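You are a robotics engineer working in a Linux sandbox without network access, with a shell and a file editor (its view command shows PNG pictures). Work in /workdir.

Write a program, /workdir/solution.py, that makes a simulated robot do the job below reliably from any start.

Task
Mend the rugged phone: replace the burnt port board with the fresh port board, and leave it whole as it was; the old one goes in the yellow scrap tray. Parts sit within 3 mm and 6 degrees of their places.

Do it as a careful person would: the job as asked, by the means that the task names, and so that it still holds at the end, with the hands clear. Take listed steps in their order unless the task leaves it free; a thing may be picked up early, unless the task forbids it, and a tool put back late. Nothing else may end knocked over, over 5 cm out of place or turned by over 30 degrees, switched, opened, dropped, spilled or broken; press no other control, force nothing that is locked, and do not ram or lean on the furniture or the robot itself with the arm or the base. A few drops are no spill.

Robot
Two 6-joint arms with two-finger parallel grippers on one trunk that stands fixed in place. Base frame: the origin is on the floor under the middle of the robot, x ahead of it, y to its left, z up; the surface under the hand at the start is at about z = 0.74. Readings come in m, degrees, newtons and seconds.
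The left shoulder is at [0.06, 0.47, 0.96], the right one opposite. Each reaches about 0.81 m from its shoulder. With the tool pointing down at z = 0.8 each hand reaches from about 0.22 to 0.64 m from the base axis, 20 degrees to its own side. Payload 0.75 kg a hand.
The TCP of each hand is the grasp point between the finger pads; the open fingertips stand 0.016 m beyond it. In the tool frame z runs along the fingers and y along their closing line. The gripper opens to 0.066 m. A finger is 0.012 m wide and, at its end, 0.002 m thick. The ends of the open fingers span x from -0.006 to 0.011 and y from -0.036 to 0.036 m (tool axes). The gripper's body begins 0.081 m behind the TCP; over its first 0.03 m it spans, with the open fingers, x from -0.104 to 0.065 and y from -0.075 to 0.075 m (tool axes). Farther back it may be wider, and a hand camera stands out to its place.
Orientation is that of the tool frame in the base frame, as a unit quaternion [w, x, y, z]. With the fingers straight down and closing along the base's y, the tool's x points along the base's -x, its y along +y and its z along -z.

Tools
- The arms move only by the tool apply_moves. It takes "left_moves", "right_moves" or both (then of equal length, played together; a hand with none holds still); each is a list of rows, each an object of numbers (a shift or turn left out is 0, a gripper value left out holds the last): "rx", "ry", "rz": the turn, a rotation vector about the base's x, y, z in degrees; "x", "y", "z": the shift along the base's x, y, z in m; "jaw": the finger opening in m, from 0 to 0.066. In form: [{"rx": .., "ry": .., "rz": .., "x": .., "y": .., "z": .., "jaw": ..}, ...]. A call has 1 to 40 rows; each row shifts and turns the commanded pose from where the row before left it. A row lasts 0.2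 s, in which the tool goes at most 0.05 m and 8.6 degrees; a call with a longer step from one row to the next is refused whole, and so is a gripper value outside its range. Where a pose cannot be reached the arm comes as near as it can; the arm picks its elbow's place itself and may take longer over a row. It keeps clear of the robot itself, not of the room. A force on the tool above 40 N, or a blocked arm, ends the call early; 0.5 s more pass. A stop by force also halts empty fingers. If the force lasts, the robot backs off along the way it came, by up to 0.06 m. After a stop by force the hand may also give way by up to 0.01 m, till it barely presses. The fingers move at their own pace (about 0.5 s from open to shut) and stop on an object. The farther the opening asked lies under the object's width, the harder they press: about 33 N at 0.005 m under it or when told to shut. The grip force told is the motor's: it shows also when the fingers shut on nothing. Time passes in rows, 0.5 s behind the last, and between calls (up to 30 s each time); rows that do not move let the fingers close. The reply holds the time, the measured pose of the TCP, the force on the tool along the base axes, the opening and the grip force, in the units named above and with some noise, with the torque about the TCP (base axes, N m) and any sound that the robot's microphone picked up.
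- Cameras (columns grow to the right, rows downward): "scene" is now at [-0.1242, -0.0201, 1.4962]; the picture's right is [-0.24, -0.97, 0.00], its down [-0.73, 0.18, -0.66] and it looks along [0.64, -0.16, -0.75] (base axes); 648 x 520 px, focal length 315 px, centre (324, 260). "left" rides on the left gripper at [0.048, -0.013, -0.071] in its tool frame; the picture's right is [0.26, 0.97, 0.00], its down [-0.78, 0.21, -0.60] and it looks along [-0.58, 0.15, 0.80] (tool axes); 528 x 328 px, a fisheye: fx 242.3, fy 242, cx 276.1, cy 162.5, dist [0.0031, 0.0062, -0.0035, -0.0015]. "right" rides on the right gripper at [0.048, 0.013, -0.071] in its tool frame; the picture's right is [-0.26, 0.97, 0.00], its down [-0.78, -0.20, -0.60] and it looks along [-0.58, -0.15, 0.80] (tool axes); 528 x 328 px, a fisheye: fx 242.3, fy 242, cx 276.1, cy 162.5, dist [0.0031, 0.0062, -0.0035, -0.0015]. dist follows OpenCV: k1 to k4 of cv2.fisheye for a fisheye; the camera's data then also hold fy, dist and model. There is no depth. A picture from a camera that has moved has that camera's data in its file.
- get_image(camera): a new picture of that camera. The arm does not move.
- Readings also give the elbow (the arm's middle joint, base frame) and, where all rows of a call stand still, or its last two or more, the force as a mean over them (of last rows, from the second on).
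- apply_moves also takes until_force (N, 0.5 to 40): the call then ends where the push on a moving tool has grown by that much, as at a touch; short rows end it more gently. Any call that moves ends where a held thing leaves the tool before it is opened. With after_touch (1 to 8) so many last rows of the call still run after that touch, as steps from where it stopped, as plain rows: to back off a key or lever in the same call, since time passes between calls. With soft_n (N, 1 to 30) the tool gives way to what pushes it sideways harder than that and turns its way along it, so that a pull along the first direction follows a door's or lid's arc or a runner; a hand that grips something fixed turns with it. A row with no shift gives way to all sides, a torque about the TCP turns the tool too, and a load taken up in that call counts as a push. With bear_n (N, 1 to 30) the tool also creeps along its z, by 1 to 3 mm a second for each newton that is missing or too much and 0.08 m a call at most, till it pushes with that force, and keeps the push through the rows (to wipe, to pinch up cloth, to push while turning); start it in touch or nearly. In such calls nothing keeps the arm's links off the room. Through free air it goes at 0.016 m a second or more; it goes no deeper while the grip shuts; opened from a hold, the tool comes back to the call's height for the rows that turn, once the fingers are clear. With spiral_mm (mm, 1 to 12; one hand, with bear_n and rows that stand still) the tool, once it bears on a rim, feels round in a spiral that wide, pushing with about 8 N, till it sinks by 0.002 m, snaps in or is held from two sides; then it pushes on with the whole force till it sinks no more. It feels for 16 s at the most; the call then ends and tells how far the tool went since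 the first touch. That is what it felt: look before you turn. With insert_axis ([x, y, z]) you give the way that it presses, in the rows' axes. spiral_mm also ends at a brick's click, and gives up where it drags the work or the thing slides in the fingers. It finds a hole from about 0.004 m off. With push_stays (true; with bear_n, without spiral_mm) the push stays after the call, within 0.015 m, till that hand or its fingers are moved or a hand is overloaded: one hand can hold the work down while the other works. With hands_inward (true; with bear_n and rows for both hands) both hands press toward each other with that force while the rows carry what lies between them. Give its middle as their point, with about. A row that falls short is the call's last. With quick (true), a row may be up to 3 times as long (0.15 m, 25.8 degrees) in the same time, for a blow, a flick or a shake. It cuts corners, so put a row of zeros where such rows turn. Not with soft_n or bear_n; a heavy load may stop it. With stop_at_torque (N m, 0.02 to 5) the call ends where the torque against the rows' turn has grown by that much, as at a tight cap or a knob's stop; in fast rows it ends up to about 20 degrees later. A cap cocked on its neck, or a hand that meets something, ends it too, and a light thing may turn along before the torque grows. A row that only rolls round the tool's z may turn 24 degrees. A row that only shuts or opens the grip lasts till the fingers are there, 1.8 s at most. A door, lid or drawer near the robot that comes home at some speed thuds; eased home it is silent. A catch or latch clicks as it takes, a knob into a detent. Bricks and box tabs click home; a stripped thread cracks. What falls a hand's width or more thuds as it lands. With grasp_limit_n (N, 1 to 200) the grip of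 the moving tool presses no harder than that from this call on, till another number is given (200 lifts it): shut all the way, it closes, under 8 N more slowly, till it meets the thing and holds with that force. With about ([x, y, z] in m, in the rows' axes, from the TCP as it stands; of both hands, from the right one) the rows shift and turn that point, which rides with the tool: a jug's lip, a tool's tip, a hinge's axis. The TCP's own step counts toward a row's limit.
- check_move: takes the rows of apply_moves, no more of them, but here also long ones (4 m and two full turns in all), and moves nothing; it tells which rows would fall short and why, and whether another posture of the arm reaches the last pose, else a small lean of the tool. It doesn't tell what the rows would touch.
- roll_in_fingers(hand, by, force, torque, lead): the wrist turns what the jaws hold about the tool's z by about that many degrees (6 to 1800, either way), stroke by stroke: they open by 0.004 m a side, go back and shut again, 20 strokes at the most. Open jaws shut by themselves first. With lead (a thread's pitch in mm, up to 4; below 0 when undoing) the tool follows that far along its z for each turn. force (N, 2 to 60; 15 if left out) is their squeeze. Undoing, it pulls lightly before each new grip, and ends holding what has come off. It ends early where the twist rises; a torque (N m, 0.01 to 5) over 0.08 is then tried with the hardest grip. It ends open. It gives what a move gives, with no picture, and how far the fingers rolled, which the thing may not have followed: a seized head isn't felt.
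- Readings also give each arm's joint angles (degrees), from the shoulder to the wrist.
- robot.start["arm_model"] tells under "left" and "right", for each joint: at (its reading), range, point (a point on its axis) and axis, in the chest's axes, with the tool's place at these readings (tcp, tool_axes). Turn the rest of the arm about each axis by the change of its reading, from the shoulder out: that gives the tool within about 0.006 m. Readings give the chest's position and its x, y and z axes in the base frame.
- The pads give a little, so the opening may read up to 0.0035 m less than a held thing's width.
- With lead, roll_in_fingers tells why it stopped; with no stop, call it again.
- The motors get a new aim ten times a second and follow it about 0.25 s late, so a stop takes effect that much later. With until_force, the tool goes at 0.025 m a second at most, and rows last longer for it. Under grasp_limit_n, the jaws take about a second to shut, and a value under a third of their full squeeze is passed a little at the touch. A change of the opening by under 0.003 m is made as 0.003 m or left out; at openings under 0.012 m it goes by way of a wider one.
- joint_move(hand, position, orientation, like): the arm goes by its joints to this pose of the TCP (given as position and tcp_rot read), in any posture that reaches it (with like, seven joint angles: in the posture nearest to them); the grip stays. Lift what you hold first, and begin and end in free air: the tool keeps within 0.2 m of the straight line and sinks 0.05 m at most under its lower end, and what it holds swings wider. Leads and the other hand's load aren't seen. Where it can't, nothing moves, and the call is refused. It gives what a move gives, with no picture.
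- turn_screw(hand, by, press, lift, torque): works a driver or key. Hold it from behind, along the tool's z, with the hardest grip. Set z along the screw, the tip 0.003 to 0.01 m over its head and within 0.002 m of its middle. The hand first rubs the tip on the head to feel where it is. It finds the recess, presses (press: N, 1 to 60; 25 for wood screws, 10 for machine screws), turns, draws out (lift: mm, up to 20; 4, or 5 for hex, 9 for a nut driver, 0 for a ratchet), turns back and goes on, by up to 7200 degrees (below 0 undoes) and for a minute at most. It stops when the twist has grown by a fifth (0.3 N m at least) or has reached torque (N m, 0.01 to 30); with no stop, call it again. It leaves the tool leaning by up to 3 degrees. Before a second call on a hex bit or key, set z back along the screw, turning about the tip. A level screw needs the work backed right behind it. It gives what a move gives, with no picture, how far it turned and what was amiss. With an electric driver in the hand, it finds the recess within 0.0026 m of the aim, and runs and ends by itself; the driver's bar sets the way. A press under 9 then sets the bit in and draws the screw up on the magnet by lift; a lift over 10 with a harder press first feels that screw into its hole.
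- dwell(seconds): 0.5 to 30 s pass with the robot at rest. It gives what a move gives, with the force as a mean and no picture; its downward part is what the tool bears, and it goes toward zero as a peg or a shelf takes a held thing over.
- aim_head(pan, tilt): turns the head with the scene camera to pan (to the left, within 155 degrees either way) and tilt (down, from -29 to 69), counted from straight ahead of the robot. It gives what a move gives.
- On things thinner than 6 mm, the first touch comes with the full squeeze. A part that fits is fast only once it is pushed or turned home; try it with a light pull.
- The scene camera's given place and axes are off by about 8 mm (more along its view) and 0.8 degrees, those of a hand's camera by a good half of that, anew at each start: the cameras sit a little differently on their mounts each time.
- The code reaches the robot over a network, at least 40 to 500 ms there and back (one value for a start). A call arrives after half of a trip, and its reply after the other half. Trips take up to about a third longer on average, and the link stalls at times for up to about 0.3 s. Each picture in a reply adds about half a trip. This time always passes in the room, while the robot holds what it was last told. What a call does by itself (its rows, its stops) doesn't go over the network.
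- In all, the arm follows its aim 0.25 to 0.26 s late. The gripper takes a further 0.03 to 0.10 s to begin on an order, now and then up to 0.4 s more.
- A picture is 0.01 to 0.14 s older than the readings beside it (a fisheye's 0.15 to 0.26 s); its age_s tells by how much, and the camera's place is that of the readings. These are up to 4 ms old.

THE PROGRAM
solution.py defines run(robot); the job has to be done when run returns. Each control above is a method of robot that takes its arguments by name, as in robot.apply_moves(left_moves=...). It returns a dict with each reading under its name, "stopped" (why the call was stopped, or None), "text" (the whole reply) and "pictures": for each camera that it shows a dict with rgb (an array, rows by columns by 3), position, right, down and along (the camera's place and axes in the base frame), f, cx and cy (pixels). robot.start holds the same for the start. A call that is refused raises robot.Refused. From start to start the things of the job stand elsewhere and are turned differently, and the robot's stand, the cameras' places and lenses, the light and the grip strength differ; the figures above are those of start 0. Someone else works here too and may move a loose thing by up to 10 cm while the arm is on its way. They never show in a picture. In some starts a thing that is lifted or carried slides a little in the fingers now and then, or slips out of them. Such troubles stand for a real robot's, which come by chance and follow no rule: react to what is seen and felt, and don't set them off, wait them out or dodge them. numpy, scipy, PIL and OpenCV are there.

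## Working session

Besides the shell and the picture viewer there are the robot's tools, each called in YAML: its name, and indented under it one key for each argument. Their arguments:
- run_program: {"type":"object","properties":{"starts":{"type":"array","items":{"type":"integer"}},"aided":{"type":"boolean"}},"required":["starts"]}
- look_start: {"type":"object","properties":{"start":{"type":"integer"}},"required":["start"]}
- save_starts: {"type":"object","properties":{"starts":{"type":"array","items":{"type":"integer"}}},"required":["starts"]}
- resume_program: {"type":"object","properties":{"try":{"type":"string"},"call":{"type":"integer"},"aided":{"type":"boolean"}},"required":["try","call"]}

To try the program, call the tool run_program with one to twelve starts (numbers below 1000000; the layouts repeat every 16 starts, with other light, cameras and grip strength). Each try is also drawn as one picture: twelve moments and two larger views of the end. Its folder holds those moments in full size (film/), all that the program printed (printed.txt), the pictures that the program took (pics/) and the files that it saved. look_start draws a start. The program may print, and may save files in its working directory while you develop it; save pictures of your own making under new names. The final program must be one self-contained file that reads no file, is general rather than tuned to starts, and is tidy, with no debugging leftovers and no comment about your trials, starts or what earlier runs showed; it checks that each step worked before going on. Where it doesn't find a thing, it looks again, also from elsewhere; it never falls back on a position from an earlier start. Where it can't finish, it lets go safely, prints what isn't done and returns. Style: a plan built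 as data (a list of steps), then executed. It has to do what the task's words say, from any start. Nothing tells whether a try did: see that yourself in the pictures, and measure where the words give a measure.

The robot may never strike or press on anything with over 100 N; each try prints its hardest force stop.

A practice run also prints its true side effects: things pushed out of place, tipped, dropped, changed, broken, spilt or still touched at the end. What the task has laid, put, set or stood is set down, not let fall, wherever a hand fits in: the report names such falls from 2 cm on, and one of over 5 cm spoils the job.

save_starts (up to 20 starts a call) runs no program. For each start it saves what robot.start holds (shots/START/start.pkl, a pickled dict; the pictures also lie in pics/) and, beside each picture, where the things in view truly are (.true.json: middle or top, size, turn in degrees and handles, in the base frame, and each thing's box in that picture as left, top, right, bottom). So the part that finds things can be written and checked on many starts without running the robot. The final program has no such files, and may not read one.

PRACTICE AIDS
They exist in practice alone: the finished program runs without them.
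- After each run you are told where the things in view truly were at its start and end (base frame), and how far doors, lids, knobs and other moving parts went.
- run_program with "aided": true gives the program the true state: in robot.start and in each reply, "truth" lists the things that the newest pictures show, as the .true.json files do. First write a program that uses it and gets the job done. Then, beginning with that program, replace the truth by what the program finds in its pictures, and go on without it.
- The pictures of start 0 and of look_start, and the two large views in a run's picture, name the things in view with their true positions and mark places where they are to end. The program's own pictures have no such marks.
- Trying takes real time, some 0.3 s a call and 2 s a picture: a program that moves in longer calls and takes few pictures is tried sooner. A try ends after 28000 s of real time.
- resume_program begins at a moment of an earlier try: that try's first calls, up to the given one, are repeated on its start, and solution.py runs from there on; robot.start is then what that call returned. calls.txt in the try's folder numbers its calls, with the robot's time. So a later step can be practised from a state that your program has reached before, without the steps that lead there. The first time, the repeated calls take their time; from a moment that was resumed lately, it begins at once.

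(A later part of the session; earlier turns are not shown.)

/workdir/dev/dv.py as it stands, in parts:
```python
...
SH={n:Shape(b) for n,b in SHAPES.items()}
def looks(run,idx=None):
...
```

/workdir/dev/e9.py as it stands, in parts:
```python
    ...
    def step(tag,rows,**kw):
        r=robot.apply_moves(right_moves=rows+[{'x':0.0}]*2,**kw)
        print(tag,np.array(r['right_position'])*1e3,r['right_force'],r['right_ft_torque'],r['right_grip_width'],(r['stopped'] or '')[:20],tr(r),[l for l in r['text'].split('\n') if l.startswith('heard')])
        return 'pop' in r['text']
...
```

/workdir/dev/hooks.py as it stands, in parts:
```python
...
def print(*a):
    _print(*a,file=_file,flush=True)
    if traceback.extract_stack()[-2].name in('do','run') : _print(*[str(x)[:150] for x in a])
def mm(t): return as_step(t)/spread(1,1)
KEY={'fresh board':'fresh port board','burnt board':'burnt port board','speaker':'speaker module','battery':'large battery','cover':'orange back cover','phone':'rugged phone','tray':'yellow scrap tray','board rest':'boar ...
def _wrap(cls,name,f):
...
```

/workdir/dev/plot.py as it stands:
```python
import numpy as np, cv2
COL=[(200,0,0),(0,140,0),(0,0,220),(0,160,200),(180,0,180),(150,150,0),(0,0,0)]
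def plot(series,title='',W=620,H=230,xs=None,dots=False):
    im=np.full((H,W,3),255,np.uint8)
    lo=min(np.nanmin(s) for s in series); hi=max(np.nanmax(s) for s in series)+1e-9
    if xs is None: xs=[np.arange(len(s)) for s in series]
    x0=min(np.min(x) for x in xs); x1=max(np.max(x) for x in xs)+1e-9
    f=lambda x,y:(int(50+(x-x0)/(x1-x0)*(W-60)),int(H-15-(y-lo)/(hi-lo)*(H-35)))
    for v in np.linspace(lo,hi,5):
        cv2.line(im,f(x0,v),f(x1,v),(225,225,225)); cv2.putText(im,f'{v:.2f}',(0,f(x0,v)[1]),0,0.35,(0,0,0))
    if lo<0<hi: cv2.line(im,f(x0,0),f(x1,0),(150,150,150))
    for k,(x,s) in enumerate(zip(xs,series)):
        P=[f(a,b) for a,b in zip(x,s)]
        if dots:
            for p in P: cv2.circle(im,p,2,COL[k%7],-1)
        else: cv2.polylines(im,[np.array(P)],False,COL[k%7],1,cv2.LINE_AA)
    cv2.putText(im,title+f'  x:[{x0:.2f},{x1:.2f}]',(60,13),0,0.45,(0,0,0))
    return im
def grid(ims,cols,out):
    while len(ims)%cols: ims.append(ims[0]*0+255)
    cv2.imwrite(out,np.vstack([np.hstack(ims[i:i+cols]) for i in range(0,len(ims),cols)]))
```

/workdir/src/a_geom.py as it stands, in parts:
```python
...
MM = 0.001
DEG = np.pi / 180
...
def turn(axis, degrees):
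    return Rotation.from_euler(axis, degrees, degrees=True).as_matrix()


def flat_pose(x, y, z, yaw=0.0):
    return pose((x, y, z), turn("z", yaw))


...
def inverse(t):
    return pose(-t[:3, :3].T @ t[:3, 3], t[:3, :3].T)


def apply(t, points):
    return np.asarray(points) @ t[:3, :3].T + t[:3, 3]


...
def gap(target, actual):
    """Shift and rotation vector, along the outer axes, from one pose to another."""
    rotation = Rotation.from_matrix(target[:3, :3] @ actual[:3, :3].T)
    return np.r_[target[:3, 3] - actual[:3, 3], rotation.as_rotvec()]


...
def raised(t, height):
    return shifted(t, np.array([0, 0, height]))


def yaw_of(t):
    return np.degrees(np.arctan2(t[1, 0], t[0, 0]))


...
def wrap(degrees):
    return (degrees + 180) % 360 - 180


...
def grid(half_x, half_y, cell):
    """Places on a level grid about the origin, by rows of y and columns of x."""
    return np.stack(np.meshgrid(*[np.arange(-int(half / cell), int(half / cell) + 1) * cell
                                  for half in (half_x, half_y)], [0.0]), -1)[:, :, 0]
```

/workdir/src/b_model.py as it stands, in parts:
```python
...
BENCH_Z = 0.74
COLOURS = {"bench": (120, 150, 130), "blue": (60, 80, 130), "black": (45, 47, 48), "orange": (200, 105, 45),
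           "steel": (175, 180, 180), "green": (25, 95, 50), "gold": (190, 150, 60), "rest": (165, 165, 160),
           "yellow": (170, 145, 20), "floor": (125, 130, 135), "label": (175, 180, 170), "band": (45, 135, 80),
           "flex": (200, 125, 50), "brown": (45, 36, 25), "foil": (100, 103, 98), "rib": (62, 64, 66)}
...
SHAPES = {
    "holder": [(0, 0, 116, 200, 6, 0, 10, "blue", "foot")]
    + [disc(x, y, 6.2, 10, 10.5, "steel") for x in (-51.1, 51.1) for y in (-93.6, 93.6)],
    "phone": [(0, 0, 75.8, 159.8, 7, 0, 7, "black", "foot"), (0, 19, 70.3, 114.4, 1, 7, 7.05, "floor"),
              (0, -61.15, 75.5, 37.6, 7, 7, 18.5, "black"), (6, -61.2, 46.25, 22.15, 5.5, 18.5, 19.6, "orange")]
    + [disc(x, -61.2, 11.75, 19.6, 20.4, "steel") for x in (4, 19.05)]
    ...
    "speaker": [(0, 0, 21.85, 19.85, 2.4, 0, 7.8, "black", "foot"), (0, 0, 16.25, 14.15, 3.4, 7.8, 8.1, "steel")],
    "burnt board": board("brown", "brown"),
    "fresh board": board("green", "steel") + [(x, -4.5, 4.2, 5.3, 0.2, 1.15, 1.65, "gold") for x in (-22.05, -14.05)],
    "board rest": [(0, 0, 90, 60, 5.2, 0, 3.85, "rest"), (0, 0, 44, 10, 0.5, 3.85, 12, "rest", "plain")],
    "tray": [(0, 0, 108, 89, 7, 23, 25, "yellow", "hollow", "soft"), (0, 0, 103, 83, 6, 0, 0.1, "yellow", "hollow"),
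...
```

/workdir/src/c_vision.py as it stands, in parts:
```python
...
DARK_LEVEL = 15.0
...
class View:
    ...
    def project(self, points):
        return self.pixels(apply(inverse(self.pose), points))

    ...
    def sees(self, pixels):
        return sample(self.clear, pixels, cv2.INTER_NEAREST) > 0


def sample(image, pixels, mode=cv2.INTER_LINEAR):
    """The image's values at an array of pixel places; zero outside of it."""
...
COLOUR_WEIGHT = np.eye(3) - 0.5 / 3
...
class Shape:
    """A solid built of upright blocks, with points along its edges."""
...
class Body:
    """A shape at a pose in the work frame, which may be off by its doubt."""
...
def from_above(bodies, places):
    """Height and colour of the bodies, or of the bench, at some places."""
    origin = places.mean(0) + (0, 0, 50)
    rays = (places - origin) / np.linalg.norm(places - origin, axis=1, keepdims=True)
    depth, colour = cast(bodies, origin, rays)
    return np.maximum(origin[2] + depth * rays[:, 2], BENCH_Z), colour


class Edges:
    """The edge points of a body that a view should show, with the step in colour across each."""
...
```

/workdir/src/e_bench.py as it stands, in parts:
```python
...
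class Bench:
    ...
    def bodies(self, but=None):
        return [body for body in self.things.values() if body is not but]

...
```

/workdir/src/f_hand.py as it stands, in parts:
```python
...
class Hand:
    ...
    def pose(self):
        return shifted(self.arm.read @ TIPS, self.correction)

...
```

View /workdir/pics/s1.png

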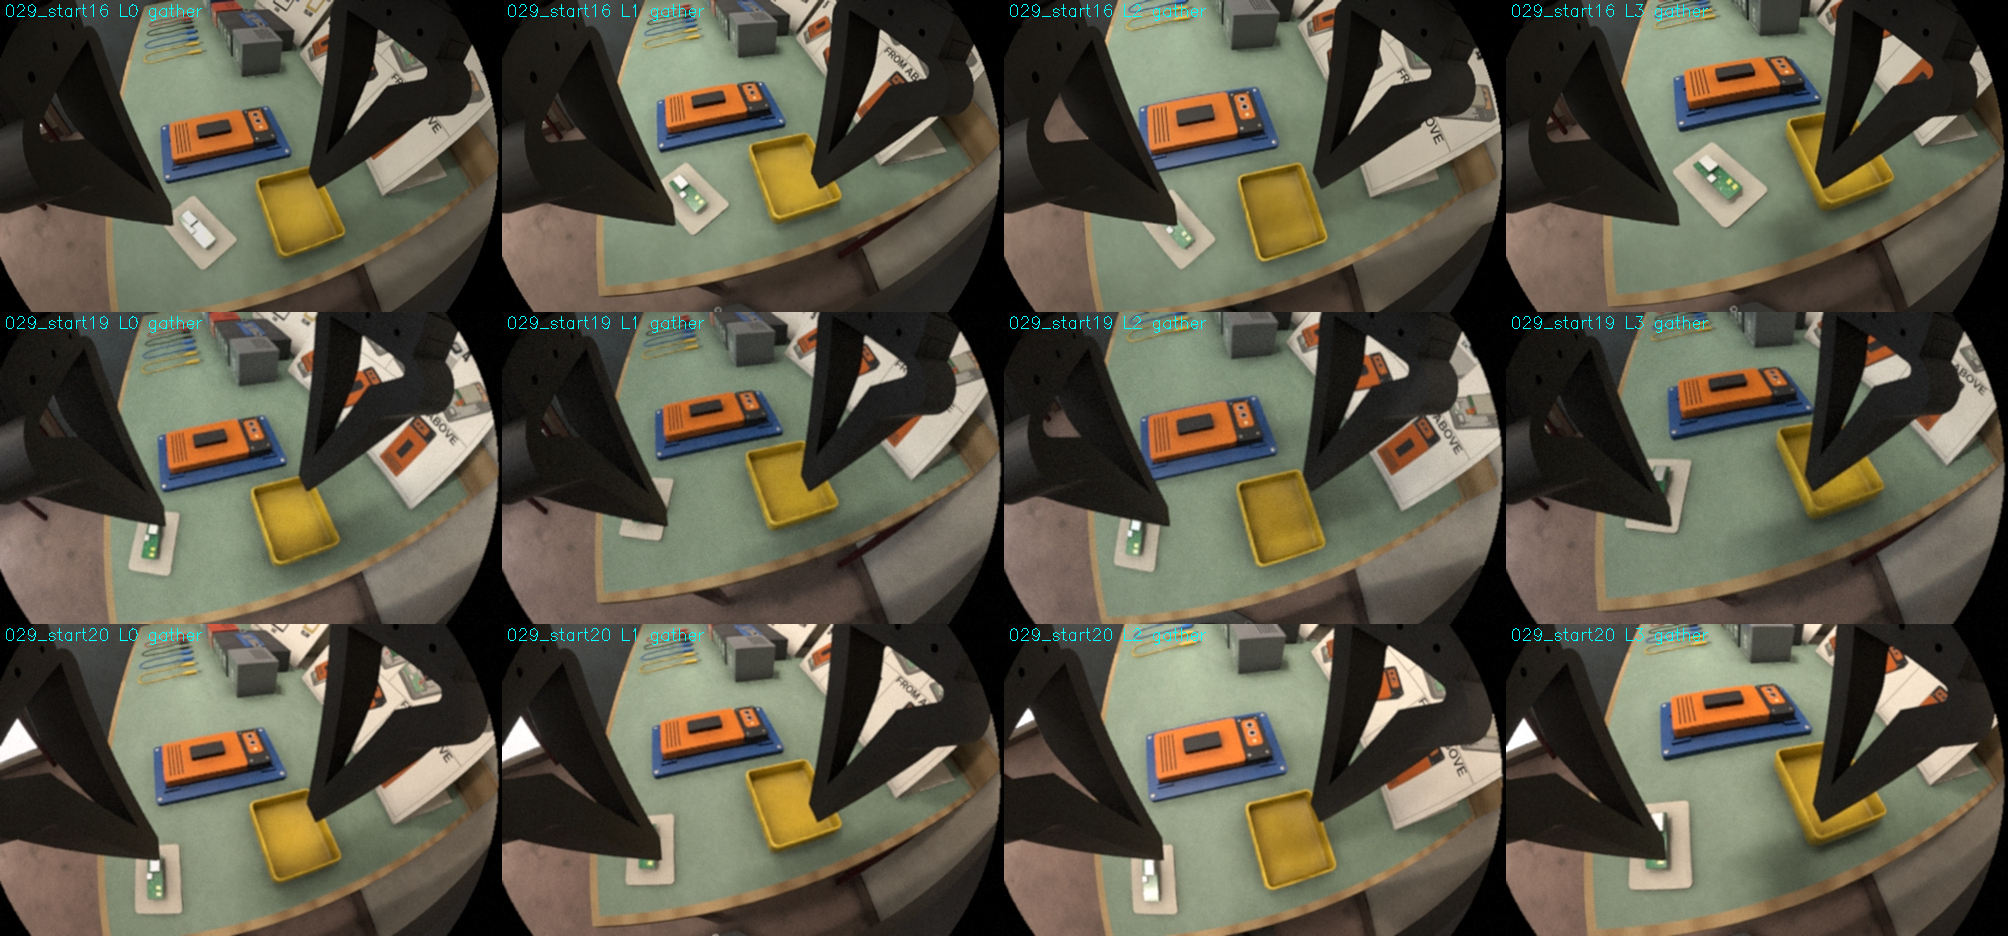

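```bash
cd /workdir && cat > /tmp/ev.py <<'EOF'
exec(open('dev/dv.py').read())
res_like=likeness
exec(open('/tmp/ncc.py').read()); ncc_like=likeness
def grain(colours):
    """How steeply colours change along each of two doubled directions."""
    tones = cv2.GaussianBlur(np.log(colours + 1e-3) @ COLOUR_WEIGHT, (0, 0), 0.7).astype(np.float32)
    gx, gy = cv2.Sobel(tones, -1, 1, 0) / 8, cv2.Sobel(tones, -1, 0, 1) / 8
    xx, yy, xy = (gx * gx).sum(-1), (gy * gy).sum(-1), (gx * gy).sum(-1)
    return np.dstack([xx - yy, 2 * xy]) / (xx + yy + 0.05 ** 2)[..., None]
def edge_like(view, bodies, middle, reach, cell):
    frame, area = bodies[0].pose, grid(reach, reach, cell)
    places = grid(*bodies[0].shape.size[:2] + 4 * cell, cell)
    heights, colours = from_above(bodies, apply(frame, places.reshape(-1, 3)))
    inside = heights > BENCH_Z
    pixels = view.project(area + (*middle, BENCH_Z + heights[inside].mean() - frame[2, 3]))
    plan, seen = sample(view.colour, pixels), view.sees(pixels)
    maps=grain(plan)*cv2.erode(seen.astype(np.uint8),np.ones((5,5)))[...,None]
    pattern=grain((colours+DARK_LEVEL).reshape(places.shape)); pattern/=(pattern**2).sum(); found=[]
    for yaw in range(-180, 180, 6):
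        turned = cv2.warpAffine(maps, cv2.getRotationMatrix2D((len(maps) // 2,) * 2, yaw, 1), maps.shape[:2])
        turned = (turned@turn('z',2*yaw)[:2,:2]).astype(np.float32)
        scores = cv2.matchTemplate(turned, pattern, cv2.TM_CCORR)
        for _ in range(3):
            _, score, _, (column, row) = cv2.minMaxLoc(scores)
            cv2.circle(scores, (column, row), min(pattern.shape[:2]) // 2, 0, -1)
            place = area[row + pattern.shape[0] // 2, column + pattern.shape[1] // 2]
            found.append((score, flat_pose(*middle, BENCH_Z, yaw) @ pose(place)))
    best = []
    for score, at in sorted(found, key=lambda entry: -entry[0]):
        steps = [gap(at, other) for _, other in best]
        if len(best) < 6 and all(np.linalg.norm(step[:2]) > 15 * MM or abs(step[5]) > 45 * DEG for step in steps):
            best.append((score, at))
    return best
KEY={'fresh board':'fresh port board','burnt board':'burnt port board','speaker':'speaker module','battery':'large battery','cover':'orange back cover','phone':'rugged phone','tray':'yellow scrap tray','board rest':'board rest'}
def truth_of(v,name,V):
    for u in [v]+V:
        for t in u.L['truth'] or []:
            if t['name']==KEY[name]: return t
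def world(v,V):
    t=truth_of(v,'phone',V); T=flat_pose(*t['centre'][:2],0.75,t['yaw']+180)
    return v.bench.things['phone'].pose@inverse(T)
if __name__=='__main__':
  for s in range(16,24):
    V=looks(f'029_start{s}')
    for v in V:
        W=world(v,V); line=f'{s} L{v.i} '
        for name in ('tray','board rest','fresh board'):
            t=truth_of(v,name,V); T=W@flat_pose(*t['centre'],t['yaw']+180)
            body, eye = Body(SH[name], flat_pose(0, 0, BENCH_Z), name=name), v.pose[:3, 3]
            cell = np.clip(body.shape.size[:2].min() / 10, 1.2 * MM, 3 * MM); line+='| '+name[:6]
            for f in (ncc_like,res_like,edge_like):
                c=f(v,[body],eye[:2] + v.pose[:2, 2] * (eye[2] - BENCH_Z) / 2, 0.27, cell)
                per=360 if name=='fresh board' else 180
                ok=[np.linalg.norm(at[:2,3]-T[:2,3])<0.016 and abs((yaw_of(at)-yaw_of(T)+per/2)%per-per/2)<12 for _,at in c]
                k=ok.index(True) if any(ok) else -1
                line+=f' {k:2d}:{c[k][0] if k>=0 else 0:.2f}/{max([s_ for (s_,_),o in zip(c,ok) if not o]+[0]):.2f}'
        print(line,flush=True)
EOF
time python3 /tmp/ev.py
```

```text
Traceback (most recent call last):
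  File "/tmp/ev.py", line 48, in <module>
    t=truth_of(v,name,V); T=W@flat_pose(*t['centre'],t['yaw']+180)
                                         ~^^^^^^^^^^
KeyError: 'centre'

real	0m0.641s
user	0m0.728s
sys	0m0.082s
```

```bash
cd /workdir && python3 - <<'EOF'
import pickle
D=pickle.load(open('runs/029_start16/looks.pkl','rb'))
for t in D['looks'][0]['truth']: print(t)
EOF
```

```text
{'name': 'fresh port board', 'centre': [0.36, -0.071, 0.756], 'size': [0.056, 0.02, 0.008], 'yaw': -150.0, 'tilt': 0, 'foot_top_z': [0.752, 0.76]}
{'name': 'orange back cover', 'centre': [0.5, -0.116, 0.768], 'size': [0.076, 0.122, 0.022], 'yaw': 180.0, 'tilt': 0, 'foot_top_z': [0.757, 0.78]}
{'name': 'yellow scrap tray', 'top': [0.35, -0.205, 0.744], 'size': [0.1, 0.08], 'yaw': -180.0}
{'name': 'board rest', 'centre': [0.36, -0.071, 0.746], 'size': [0.09, 0.06, 0.012], 'yaw': -150.0, 'tilt': 0, 'foot_top_z': [0.74, 0.752]}
{'name': 'yellow scrap tray', 'centre': [0.35, -0.205, 0.752], 'size': [0.11, 0.09, 0.025], 'yaw': -180.0, 'tilt': 0, 'foot_top_z': [0.74, 0.765]}
{'name': 'rugged phone', 'centre': [0.5, -0.135, 0.759], 'size': [0.076, 0.16, 0.019], 'yaw': 180.0, 'tilt': 0, 'foot_top_z': [0.75, 0.769]}
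{'name': 'leaflet', 'centre': [0.529, -0.468, 0.873], 'size': [0.42, 0.193, 0.265], 'yaw': 174.0, 'tilt': 0, 'foot_top_z': [0.74, 1.005]}
```

```bash
cd /workdir && sed -i "s/if t\['name'\]==KEY\[name\]: return t/if t['name']==KEY[name] and 'centre' in t: return t/" /tmp/ev.py && time python3 /tmp/ev.py
```

```text
16 L0 | tray  4:0.34/0.48  2:0.55/0.59  2:0.72/0.75| board   0:0.68/0.51  0:0.49/0.37 -1:0.00/1.01| fresh  -1:0.00/0.18 -1:0.00/0.18  5:0.39/0.45
16 L1 | tray -1:0.00/0.40 -1:0.00/0.49  0:0.63/0.57| board   2:0.47/0.50  0:0.41/0.36 -1:0.00/0.97| fresh   0:0.28/0.21  3:0.17/0.21  5:0.41/0.45
16 L2 | tray  2:0.43/0.51  0:0.61/0.60  0:0.89/0.68| board  -1:0.00/0.54 -1:0.00/0.51 -1:0.00/1.05| fresh  -1:0.00/0.23 -1:0.00/0.18 -1:0.00/0.43
16 L3 | tray -1:0.00/0.33 -1:0.00/0.31  2:0.49/0.60| board   4:0.42/0.42  0:0.42/0.32  0:0.94/0.88| fresh   0:0.42/0.24  0:0.22/0.18  1:0.44/0.45
17 L0 | tray -1:0.00/0.46  2:0.48/0.51  0:0.83/0.75| board   0:0.62/0.46  0:0.42/0.40 -1:0.00/1.02| fresh  -1:0.00/0.18 -1:0.00/0.19  0:0.46/0.45
17 L1 | tray -1:0.00/0.54  2:0.47/0.52  0:0.75/0.58| board  -1:0.00/0.52 -1:0.00/0.40 -1:0.00/0.99| fresh  -1:0.00/0.21 -1:0.00/0.17  4:0.42/0.44
17 L2 | tray  4:0.30/0.42  0:0.58/0.55  0:0.87/0.69| board   0:0.48/0.42 -1:0.00/0.42 -1:0.00/1.06| fresh  -1:0.00/0.25 -1:0.00/0.22 -1:0.00/0.44
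17 L3 | tray -1:0.00/0.47 -1:0.00/0.46  2:0.48/0.62| board   0:0.49/0.46 -1:0.00/0.40  2:0.79/0.85| fresh   0:0.27/0.23 -1:0.00/0.17  0:0.53/0.45
18 L0 | tray -1:0.00/0.37  2:0.47/0.49  0:0.84/0.74| board   0:0.73/0.46  0:0.43/0.30 -1:0.00/1.01| fresh  -1:0.00/0.21 -1:0.00/0.15 -1:0.00/0.44
18 L1 | tray -1:0.00/0.42  2:0.42/0.49  0:0.81/0.49| board  -1:0.00/0.48 -1:0.00/0.37 -1:0.00/0.92| fresh   3:0.19/0.26 -1:0.00/0.19 -1:0.00/0.44
18 L2 | tray -1:0.00/0.36  0:0.53/0.51  0:0.88/0.73| board   2:0.42/0.44  2:0.29/0.31 -1:0.00/1.05| fresh  -1:0.00/0.30 -1:0.00/0.17 -1:0.00/0.43
18 L3 | tray -1:0.00/0.38  2:0.44/0.44  0:0.61/0.56| board   0:0.44/0.39  4:0.34/0.36 -1:0.00/0.84| fresh   0:0.32/0.26 -1:0.00/0.18  5:0.40/0.46
19 L0 | tray  4:0.40/0.52  2:0.55/0.59  2:0.73/0.76| board  -1:0.00/0.44 -1:0.00/0.43 -1:0.00/0.99| fresh   0:0.28/0.22 -1:0.00/0.18  0:0.46/0.45
19 L1 | tray  0:0.38/0.36  0:0.47/0.44  0:0.64/0.43| board  -1:0.00/0.49 -1:0.00/0.40 -1:0.00/0.82| fresh  -1:0.00/0.21 -1:0.00/0.15 -1:0.00/0.42
19 L2 | tray  2:0.48/0.51  0:0.63/0.59  0:0.80/0.74| board  -1:0.00/0.38 -1:0.00/0.45 -1:0.00/1.04| fresh  -1:0.00/0.16 -1:0.00/0.20  4:0.41/0.43
19 L3 | tray -1:0.00/0.40 -1:0.00/0.36  0:0.50/0.48| board  -1:0.00/0.49 -1:0.00/0.34 -1:0.00/0.84| fresh  -1:0.00/0.21 -1:0.00/0.18 -1:0.00/0.40
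20 L0 | tray  4:0.35/0.42  0:0.58/0.57  2:0.71/0.76| board   0:0.39/0.39  0:0.38/0.28 -1:0.00/1.02| fresh  -1:0.00/0.21 -1:0.00/0.20  0:0.47/0.45
20 L1 | tray -1:0.00/0.41 -1:0.00/0.51  2:0.64/0.64| board  -1:0.00/0.50  0:0.27/0.27 -1:0.00/0.94| fresh  -1:0.00/0.19 -1:0.00/0.22 -1:0.00/0.45
20 L2 | tray  2:0.49/0.51  0:0.66/0.60  0:0.80/0.76| board   0:0.49/0.39  2:0.37/0.38 -1:0.00/1.04| fresh  -1:0.00/0.26 -1:0.00/0.20  5:0.40/0.44
20 L3 | tray -1:0.00/0.36 -1:0.00/0.32  2:0.55/0.66| board  -1:0.00/0.39  4:0.32/0.36 -1:0.00/0.88| fresh  -1:0.00/0.26 -1:0.00/0.17 -1:0.00/0.44
21 L0 | tray  4:0.46/0.51  0:0.60/0.60  2:0.75/0.76| board   0:0.59/0.46  0:0.42/0.42  4:0.90/1.00| fresh   0:0.29/0.20 -1:0.00/0.19  0:0.50/0.45
21 L1 | tray -1:0.00/0.45  0:0.53/0.52  0:0.64/0.57| board   4:0.42/0.52 -1:0.00/0.43 -1:0.00/0.97| fresh  -1:0.00/0.18 -1:0.00/0.18 -1:0.00/0.44
21 L2 | tray  2:0.49/0.52  0:0.61/0.60  0:0.87/0.76| board   0:0.61/0.42  0:0.44/0.42 -1:0.00/1.05| fresh  -1:0.00/0.23 -1:0.00/0.24  0:0.46/0.44
21 L3 | tray -1:0.00/0.38 -1:0.00/0.35  2:0.50/0.61| board   0:0.54/0.43 -1:0.00/0.41  2:0.71/0.86| fresh   4:0.18/0.25 -1:0.00/0.16  0:0.44/0.43
22 L0 | tray  4:0.40/0.50  2:0.57/0.59  2:0.75/0.76| board   0:0.51/0.43  0:0.40/0.38 -1:0.00/1.01| fresh  -1:0.00/0.20 -1:0.00/0.26  5:0.42/0.44
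22 L1 | tray -1:0.00/0.44  0:0.52/0.50  0:0.64/0.57| board  -1:0.00/0.51 -1:0.00/0.46 -1:0.00/0.98| fresh  -1:0.00/0.21 -1:0.00/0.25 -1:0.00/0.43
22 L2 | tray  2:0.45/0.51  0:0.64/0.61  0:0.89/0.73| board   0:0.39/0.37 -1:0.00/0.50 -1:0.00/1.06| fresh  -1:0.00/0.30 -1:0.00/0.26 -1:0.00/0.46
22 L3 | tray -1:0.00/0.36  2:0.30/0.34  2:0.52/0.61| board  -1:0.00/0.44 -1:0.00/0.40 -1:0.00/0.87| fresh  -1:0.00/0.23 -1:0.00/0.19 -1:0.00/0.45
23 L0 | tray  4:0.40/0.51  2:0.55/0.59  2:0.75/0.76| board   0:0.63/0.44  0:0.45/0.37  4:0.90/1.01| fresh   3:0.17/0.20 -1:0.00/0.21  0:0.51/0.44
23 L1 | tray -1:0.00/0.47  2:0.51/0.52  0:0.65/0.54| board  -1:0.00/0.52 -1:0.00/0.41 -1:0.00/0.98| fresh  -1:0.00/0.21 -1:0.00/0.17 -1:0.00/0.44
23 L2 | tray  2:0.44/0.53  0:0.60/0.60  0:0.90/0.70| board   0:0.63/0.48  2:0.42/0.46 -1:0.00/1.07| fresh  -1:0.00/0.26 -1:0.00/0.19  0:0.51/0.43
23 L3 | tray -1:0.00/0.37 -1:0.00/0.34  0:0.52/0.49| board   0:0.50/0.48 -1:0.00/0.40  4:0.74/0.83| fresh  -1:0.00/0.21 -1:0.00/0.15  0:0.46/0.43
real	3m46.955s
user	3m48.916s
sys	0m6.447s
```

```bash
cd /workdir && cat > /tmp/seek.py <<'EOF'
import copy
SEARCH_CELLS = 110
def seek(view, shape, middle):
    """Poses round a place, best first and turned any way, at which the picture shows a shape's edges."""
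    cell = np.clip(shape.size[:2].min() / 12, 1.4 * MM, 4 * MM)
    margin, span = int(np.linalg.norm(shape.size[:2]) / cell) + 3, 2 * SEARCH_CELLS + 1
    area = grid(*[(SEARCH_CELLS + margin + 0.5) * cell] * 2, cell) + middle
    tone, plans = np.log(cv2.GaussianBlur(view.colour, (0, 0), 0.7)), {}
    for height in set(shape.points[:, 2]):
        pixels = view.project(area + (0, 0, height))
        plans[height] = cv2.GaussianBlur(np.where(view.sees(pixels)[..., None], sample(tone, pixels), np.nan), (3, 3), 0)
    unhidden, found = copy.copy(view), []
    unhidden.sees = lambda pixels: np.ones(len(pixels), bool)
    for yaw in range(-180, 180, 6):
        body, scores = Body(shape, flat_pose(*middle, yaw)), np.zeros((span, span), np.float32)
        edges, rotation = Edges(unhidden, body, [body]), body.pose[:2, :2].T
        sides = shape.tangents[edges.index][:, 1::-1] * (-1, 1) @ rotation * 1.3
        places = edges.points[:, :2] @ rotation / cell + margin
        picks = np.linspace(0, len(places) - 1, 70).astype(int)
        for k in picks:
            plan = plans[edges.points[k, 2]]
            a, b = (plan[y:y + span, x:x + span] for x, y in np.rint([places[k] + sides[k], places[k] - sides[k]]).astype(int))
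            scores += np.nan_to_num(np.clip(cv2.transform(a - b, edges.filters[k:k + 1] / edges.sizes[k]), -0.3, CAP)) / len(picks)
        for _ in range(3):
            _, score, _, (column, row) = cv2.minMaxLoc(scores)
            cv2.circle(scores, (column, row), margin // 2, 0, -1)
            found.append((score / CAP, flat_pose(*area[row + margin, column + margin], yaw)))
    best = []
    for score, at in sorted(found, key=lambda entry: -entry[0]):
        steps = [gap(at, other) for _, other in best]
        if len(best) < 6 and all(np.linalg.norm(step[:2]) > 15 * MM or abs(step[5]) > 45 * DEG for step in steps):
            best.append((score, at))
    return best
CAP=0.5
EOF
cat > /tmp/ev2.py <<'EOF'
__name__='x'
exec(open('/tmp/ev.py').read()); exec(open('/tmp/seek.py').read())
for s in eval(sys.argv[1]):
    V=looks(f'029_start{s}')
    for v in V:
        W=world(v,V); line=f'{s} L{v.i} '
        for name in ('tray','board rest','fresh board'):
            t=truth_of(v,name,V); T=W@flat_pose(*t['centre'],t['yaw']+180)
            eye=v.pose[:3,3]; line+='| '+name[:6]; t0=time.time()
            c=seek(v,SH[name],np.r_[eye[:2] + v.pose[:2, 2] * (eye[2] - BENCH_Z) *0.7,BENCH_Z+0.012*(name=='fresh board')])
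            per=360 if name=='fresh board' else 180
            ok=[np.linalg.norm(at[:2,3]-T[:2,3])<0.008 and abs((yaw_of(at)-yaw_of(T)+per/2)%per-per/2)<9 for _,at in c]
            k=ok.index(True) if any(ok) else -1
            line+=f' {k:2d}:{c[k][0] if k>=0 else 0:.2f}/{max([s_ for (s_,_),o in zip(c,ok) if not o]+[0]):.2f} {time.time()-t0:.1f}s'
        print(line,flush=True)
EOF
(python3 /tmp/ev2.py "[16,17,18,19]" > /tmp/o1 & python3 /tmp/ev2.py "[20,21,22,23]" > /tmp/o2; wait; cat /tmp/o1 /tmp/o2)
```

```text
16 L0 | tray  0:0.74/0.56 0.9s| board   0:0.86/0.68 0.8s| fresh  -1:0.00/0.31 0.8s
16 L1 | tray  0:0.73/0.55 0.9s| board   2:0.73/0.75 0.8s| fresh   0:0.35/0.29 0.8s
16 L2 | tray  0:0.94/0.57 0.8s| board   0:0.74/0.72 0.8s| fresh  -1:0.00/0.33 0.8s
16 L3 | tray -1:0.00/0.58 0.8s| board   0:1.00/0.70 0.8s| fresh   0:0.47/0.30 0.8s
17 L0 | tray  0:0.87/0.56 0.9s| board   0:0.89/0.70 0.8s| fresh  -1:0.00/0.32 0.8s
17 L1 | tray  0:0.84/0.55 0.8s| board   2:0.76/0.80 0.8s| fresh   0:0.35/0.30 0.8s
17 L2 | tray  0:0.93/0.58 0.8s| board   0:0.76/0.75 0.8s| fresh  -1:0.00/0.33 0.8s
17 L3 | tray  0:0.55/0.53 0.9s| board   0:0.87/0.77 0.8s| fresh   0:0.47/0.32 0.8s
18 L0 | tray  0:0.89/0.57 0.9s| board   0:0.92/0.68 0.8s| fresh  -1:0.00/0.32 0.8s
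18 L1 | tray  0:0.94/0.55 0.9s| board   4:0.70/0.77 0.8s| fresh  -1:0.00/0.30 0.8s
18 L2 | tray  0:0.95/0.66 0.9s| board   2:0.70/0.76 0.8s| fresh  -1:0.00/0.32 0.8s
18 L3 | tray  0:0.72/0.52 0.9s| board   0:0.77/0.68 0.8s| fresh   0:0.36/0.31 0.8s
19 L0 | tray  0:0.75/0.57 0.9s| board   0:0.79/0.71 0.8s| fresh   2:0.27/0.30 0.8s
19 L1 | tray  0:0.72/0.54 0.8s| board  -1:0.00/0.72 0.8s| fresh  -1:0.00/0.29 0.8s
19 L2 | tray  0:0.86/0.64 0.9s| board  -1:0.00/0.73 0.8s| fresh  -1:0.00/0.29 0.8s
19 L3 | tray  1:0.57/0.58 0.9s| board   4:0.69/0.77 0.8s| fresh  -1:0.00/0.29 0.8s
20 L0 | tray  0:0.72/0.57 0.9s| board   0:0.81/0.70 0.8s| fresh   4:0.27/0.30 0.9s
20 L1 | tray  0:0.71/0.54 0.9s| board   0:0.70/0.69 0.8s| fresh  -1:0.00/0.29 0.9s
20 L2 | tray  0:0.82/0.53 0.9s| board   0:0.76/0.72 0.8s| fresh  -1:0.00/0.30 0.9s
20 L3 | tray  0:0.60/0.52 0.9s| board   0:0.73/0.73 0.9s| fresh  -1:0.00/0.29 0.9s
21 L0 | tray  0:0.74/0.58 0.9s| board   0:0.95/0.70 0.8s| fresh   0:0.40/0.29 0.9s
21 L1 | tray  0:0.73/0.55 0.9s| board   2:0.73/0.74 0.8s| fresh  -1:0.00/0.28 0.9s
21 L2 | tray  0:0.93/0.68 0.9s| board   0:0.81/0.73 0.8s| fresh  -1:0.00/0.30 0.9s
21 L3 | tray  0:0.58/0.52 0.9s| board   0:0.79/0.78 0.8s| fresh   3:0.27/0.29 0.9s
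22 L0 | tray  0:0.78/0.58 1.0s| board   0:0.74/0.70 0.9s| fresh  -1:0.00/0.34 0.9s
22 L1 | tray  0:0.76/0.57 1.0s| board  -1:0.00/0.79 0.9s| fresh  -1:0.00/0.32 0.9s
22 L2 | tray  0:0.85/0.69 0.9s| board  -1:0.00/0.73 0.9s| fresh  -1:0.00/0.34 0.9s
22 L3 | tray -1:0.00/0.60 0.9s| board  -1:0.00/0.74 0.9s| fresh  -1:0.00/0.31 0.9s
23 L0 | tray  0:0.76/0.57 0.9s| board   0:0.94/0.70 0.8s| fresh   0:0.41/0.30 0.9s
23 L1 | tray  0:0.75/0.55 0.9s| board   2:0.74/0.78 0.8s| fresh  -1:0.00/0.29 0.9s
23 L2 | tray  0:0.90/0.60 0.9s| board   0:0.89/0.72 0.8s| fresh  -1:0.00/0.32 0.9s
23 L3 | tray  0:0.61/0.59 0.9s| board   0:0.79/0.78 0.8s| fresh  -1:0.00/0.29 0.9s
```

```bash
cd /workdir && sed -i 's/def seek(view, shape, middle):/def seek(view, bodies, shape, middle):/; s/Edges(unhidden, body, \[body\])/Edges(unhidden, body, bodies + [body])/' /tmp/seek.py && cat > /tmp/ev3.py <<'EOF'
__name__='x'
exec(open('/tmp/ev.py').read()); exec(open('/tmp/seek.py').read())
name='fresh board'
def variant(**c):
    old=dict(COLOURS); COLOURS.update(c); s=Shape(SHAPES[name]); COLOURS.update(old); return s
VAR=[variant(),variant(green=(55,135,90)),variant(green=(75,145,100),gold=(215,190,110),steel=(200,205,205)),variant(green=(90,160,115),gold=(225,205,120),steel=(220,222,222))]
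for s in eval(sys.argv[1]):
    V=looks(f'029_start{s}')
    for v in V:
        W=world(v,V); line=f'{s} L{v.i} '
        t=truth_of(v,name,V); T=W@flat_pose(*t['centre'][:2],0.752,t['yaw']+180)
        rest=Body(SH['board rest'],raised(T,-0.012))
        vis=v.sees(v.project(apply(T,SH[name].points))).mean()
        if vis<0.6: continue
        line+=f'vis {vis:.2f}'
        for sh in VAR:
          line+=' |'
          for bg in ([],[rest]):
            c=seek(v,bg,sh,T[:3,3])
            ok=[np.linalg.norm(at[:2,3]-T[:2,3])<0.008 and abs(wrap(yaw_of(at)-yaw_of(T)))<9 for _,at in c]
            k=ok.index(True) if any(ok) else -1
            line+=f' {k:2d}:{c[k][0] if k>=0 else 0:.2f}/{max([s_ for (s_,_),o in zip(c,ok) if not o]+[0]):.2f}'
        print(line,flush=True)
EOF
(python3 /tmp/ev3.py "[16,17,18,19]" > /tmp/o1 & python3 /tmp/ev3.py "[20,21,22,23]" > /tmp/o2; wait; cat /tmp/o1 /tmp/o2)
```

```text
16 L0 vis 1.00 | -1:0.00/0.31 -1:0.00/0.28 | -1:0.00/0.39 -1:0.00/0.34 | -1:0.00/0.42 -1:0.00/0.38 | -1:0.00/0.41 -1:0.00/0.39
16 L1 vis 1.00 |  0:0.42/0.29  0:0.31/0.25 |  0:0.53/0.33  0:0.43/0.32 |  0:0.58/0.40  0:0.59/0.36 |  0:0.63/0.39  0:0.61/0.35
16 L3 vis 1.00 |  0:0.58/0.31  0:0.51/0.28 |  0:0.72/0.39  0:0.67/0.35 |  0:0.78/0.41  0:0.79/0.39 |  0:0.81/0.44  0:0.81/0.39
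17 L0 vis 1.00 | -1:0.00/0.29 -1:0.00/0.27 | -1:0.00/0.37 -1:0.00/0.31 | -1:0.00/0.40 -1:0.00/0.37 | -1:0.00/0.44 -1:0.00/0.39
17 L1 vis 0.81 |  0:0.35/0.31  0:0.29/0.27 |  0:0.46/0.36  0:0.38/0.33 |  0:0.55/0.41  0:0.50/0.37 |  0:0.58/0.41  0:0.53/0.38
17 L2 vis 0.68 | -1:0.00/0.28 -1:0.00/0.25 | -1:0.00/0.36 -1:0.00/0.30 | -1:0.00/0.47 -1:0.00/0.41 | -1:0.00/0.44 -1:0.00/0.42
17 L3 vis 1.00 |  0:0.47/0.31  0:0.38/0.28 |  0:0.59/0.38  0:0.48/0.33 |  0:0.66/0.47  0:0.61/0.38 |  0:0.68/0.42  0:0.64/0.38
18 L0 vis 1.00 | -1:0.00/0.28 -1:0.00/0.25 | -1:0.00/0.33 -1:0.00/0.30 | -1:0.00/0.37 -1:0.00/0.33 | -1:0.00/0.40 -1:0.00/0.36
18 L1 vis 0.72 | -1:0.00/0.30 -1:0.00/0.27 | -1:0.00/0.37 -1:0.00/0.34 | -1:0.00/0.41 -1:0.00/0.39 |  0:0.39/0.38 -1:0.00/0.38
18 L2 vis 0.69 | -1:0.00/0.33 -1:0.00/0.27 | -1:0.00/0.40 -1:0.00/0.34 |  4:0.36/0.43 -1:0.00/0.40 |  0:0.43/0.43 -1:0.00/0.42
18 L3 vis 1.00 |  0:0.38/0.32  0:0.33/0.30 |  0:0.47/0.37  0:0.43/0.37 |  0:0.54/0.42  0:0.51/0.40 |  0:0.60/0.42  0:0.53/0.38
19 L0 vis 0.72 |  1:0.29/0.31  0:0.26/0.25 |  0:0.41/0.40  0:0.36/0.33 |  0:0.49/0.42  0:0.44/0.37 |  0:0.54/0.49  0:0.48/0.40
19 L2 vis 0.72 | -1:0.00/0.31  5:0.17/0.25 |  2:0.26/0.39  4:0.24/0.33 |  2:0.36/0.42  2:0.29/0.40 |  1:0.43/0.49  2:0.32/0.41
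20 L0 vis 0.75 | -1:0.00/0.26  1:0.22/0.22 |  0:0.36/0.33  0:0.29/0.26 |  0:0.48/0.33  0:0.39/0.31 |  0:0.55/0.34  0:0.45/0.32
20 L2 vis 0.81 | -1:0.00/0.22 -1:0.00/0.21 | -1:0.00/0.29 -1:0.00/0.24 | -1:0.00/0.29 -1:0.00/0.30 | -1:0.00/0.31 -1:0.00/0.30
21 L0 vis 1.00 |  0:0.36/0.26  0:0.29/0.20 |  0:0.49/0.32  0:0.41/0.26 |  0:0.64/0.32  0:0.56/0.33 |  0:0.71/0.34  0:0.62/0.34
21 L2 vis 1.00 | -1:0.00/0.24 -1:0.00/0.21 | -1:0.00/0.29 -1:0.00/0.26 | -1:0.00/0.33 -1:0.00/0.31 |  3:0.32/0.33 -1:0.00/0.32
21 L3 vis 1.00 | -1:0.00/0.34  0:0.26/0.22 |  0:0.41/0.34  0:0.38/0.27 |  0:0.46/0.39  0:0.46/0.33 |  0:0.55/0.38  0:0.48/0.35
22 L0 vis 0.83 |  5:0.25/0.30  3:0.25/0.27 |  1:0.35/0.42  1:0.33/0.35 |  0:0.42/0.42  1:0.37/0.40 |  0:0.48/0.42  1:0.40/0.41
22 L2 vis 0.66 | -1:0.00/0.36 -1:0.00/0.34 |  5:0.29/0.42 -1:0.00/0.37 |  1:0.38/0.45  2:0.32/0.43 |  0:0.46/0.45  2:0.36/0.43
23 L0 vis 1.00 | -1:0.00/0.28  4:0.19/0.22 |  1:0.33/0.35  2:0.27/0.28 |  0:0.45/0.36  0:0.37/0.33 |  0:0.56/0.37  0:0.44/0.35
23 L2 vis 1.00 | -1:0.00/0.24 -1:0.00/0.20 |  0:0.29/0.29  2:0.24/0.27 |  0:0.39/0.34  0:0.32/0.31 |  0:0.44/0.34  0:0.35/0.32
23 L3 vis 0.89 | -1:0.00/0.29 -1:0.00/0.25 |  1:0.35/0.35 -1:0.00/0.32 |  0:0.42/0.40  0:0.37/0.36 |  0:0.42/0.39  0:0.39/0.37
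```

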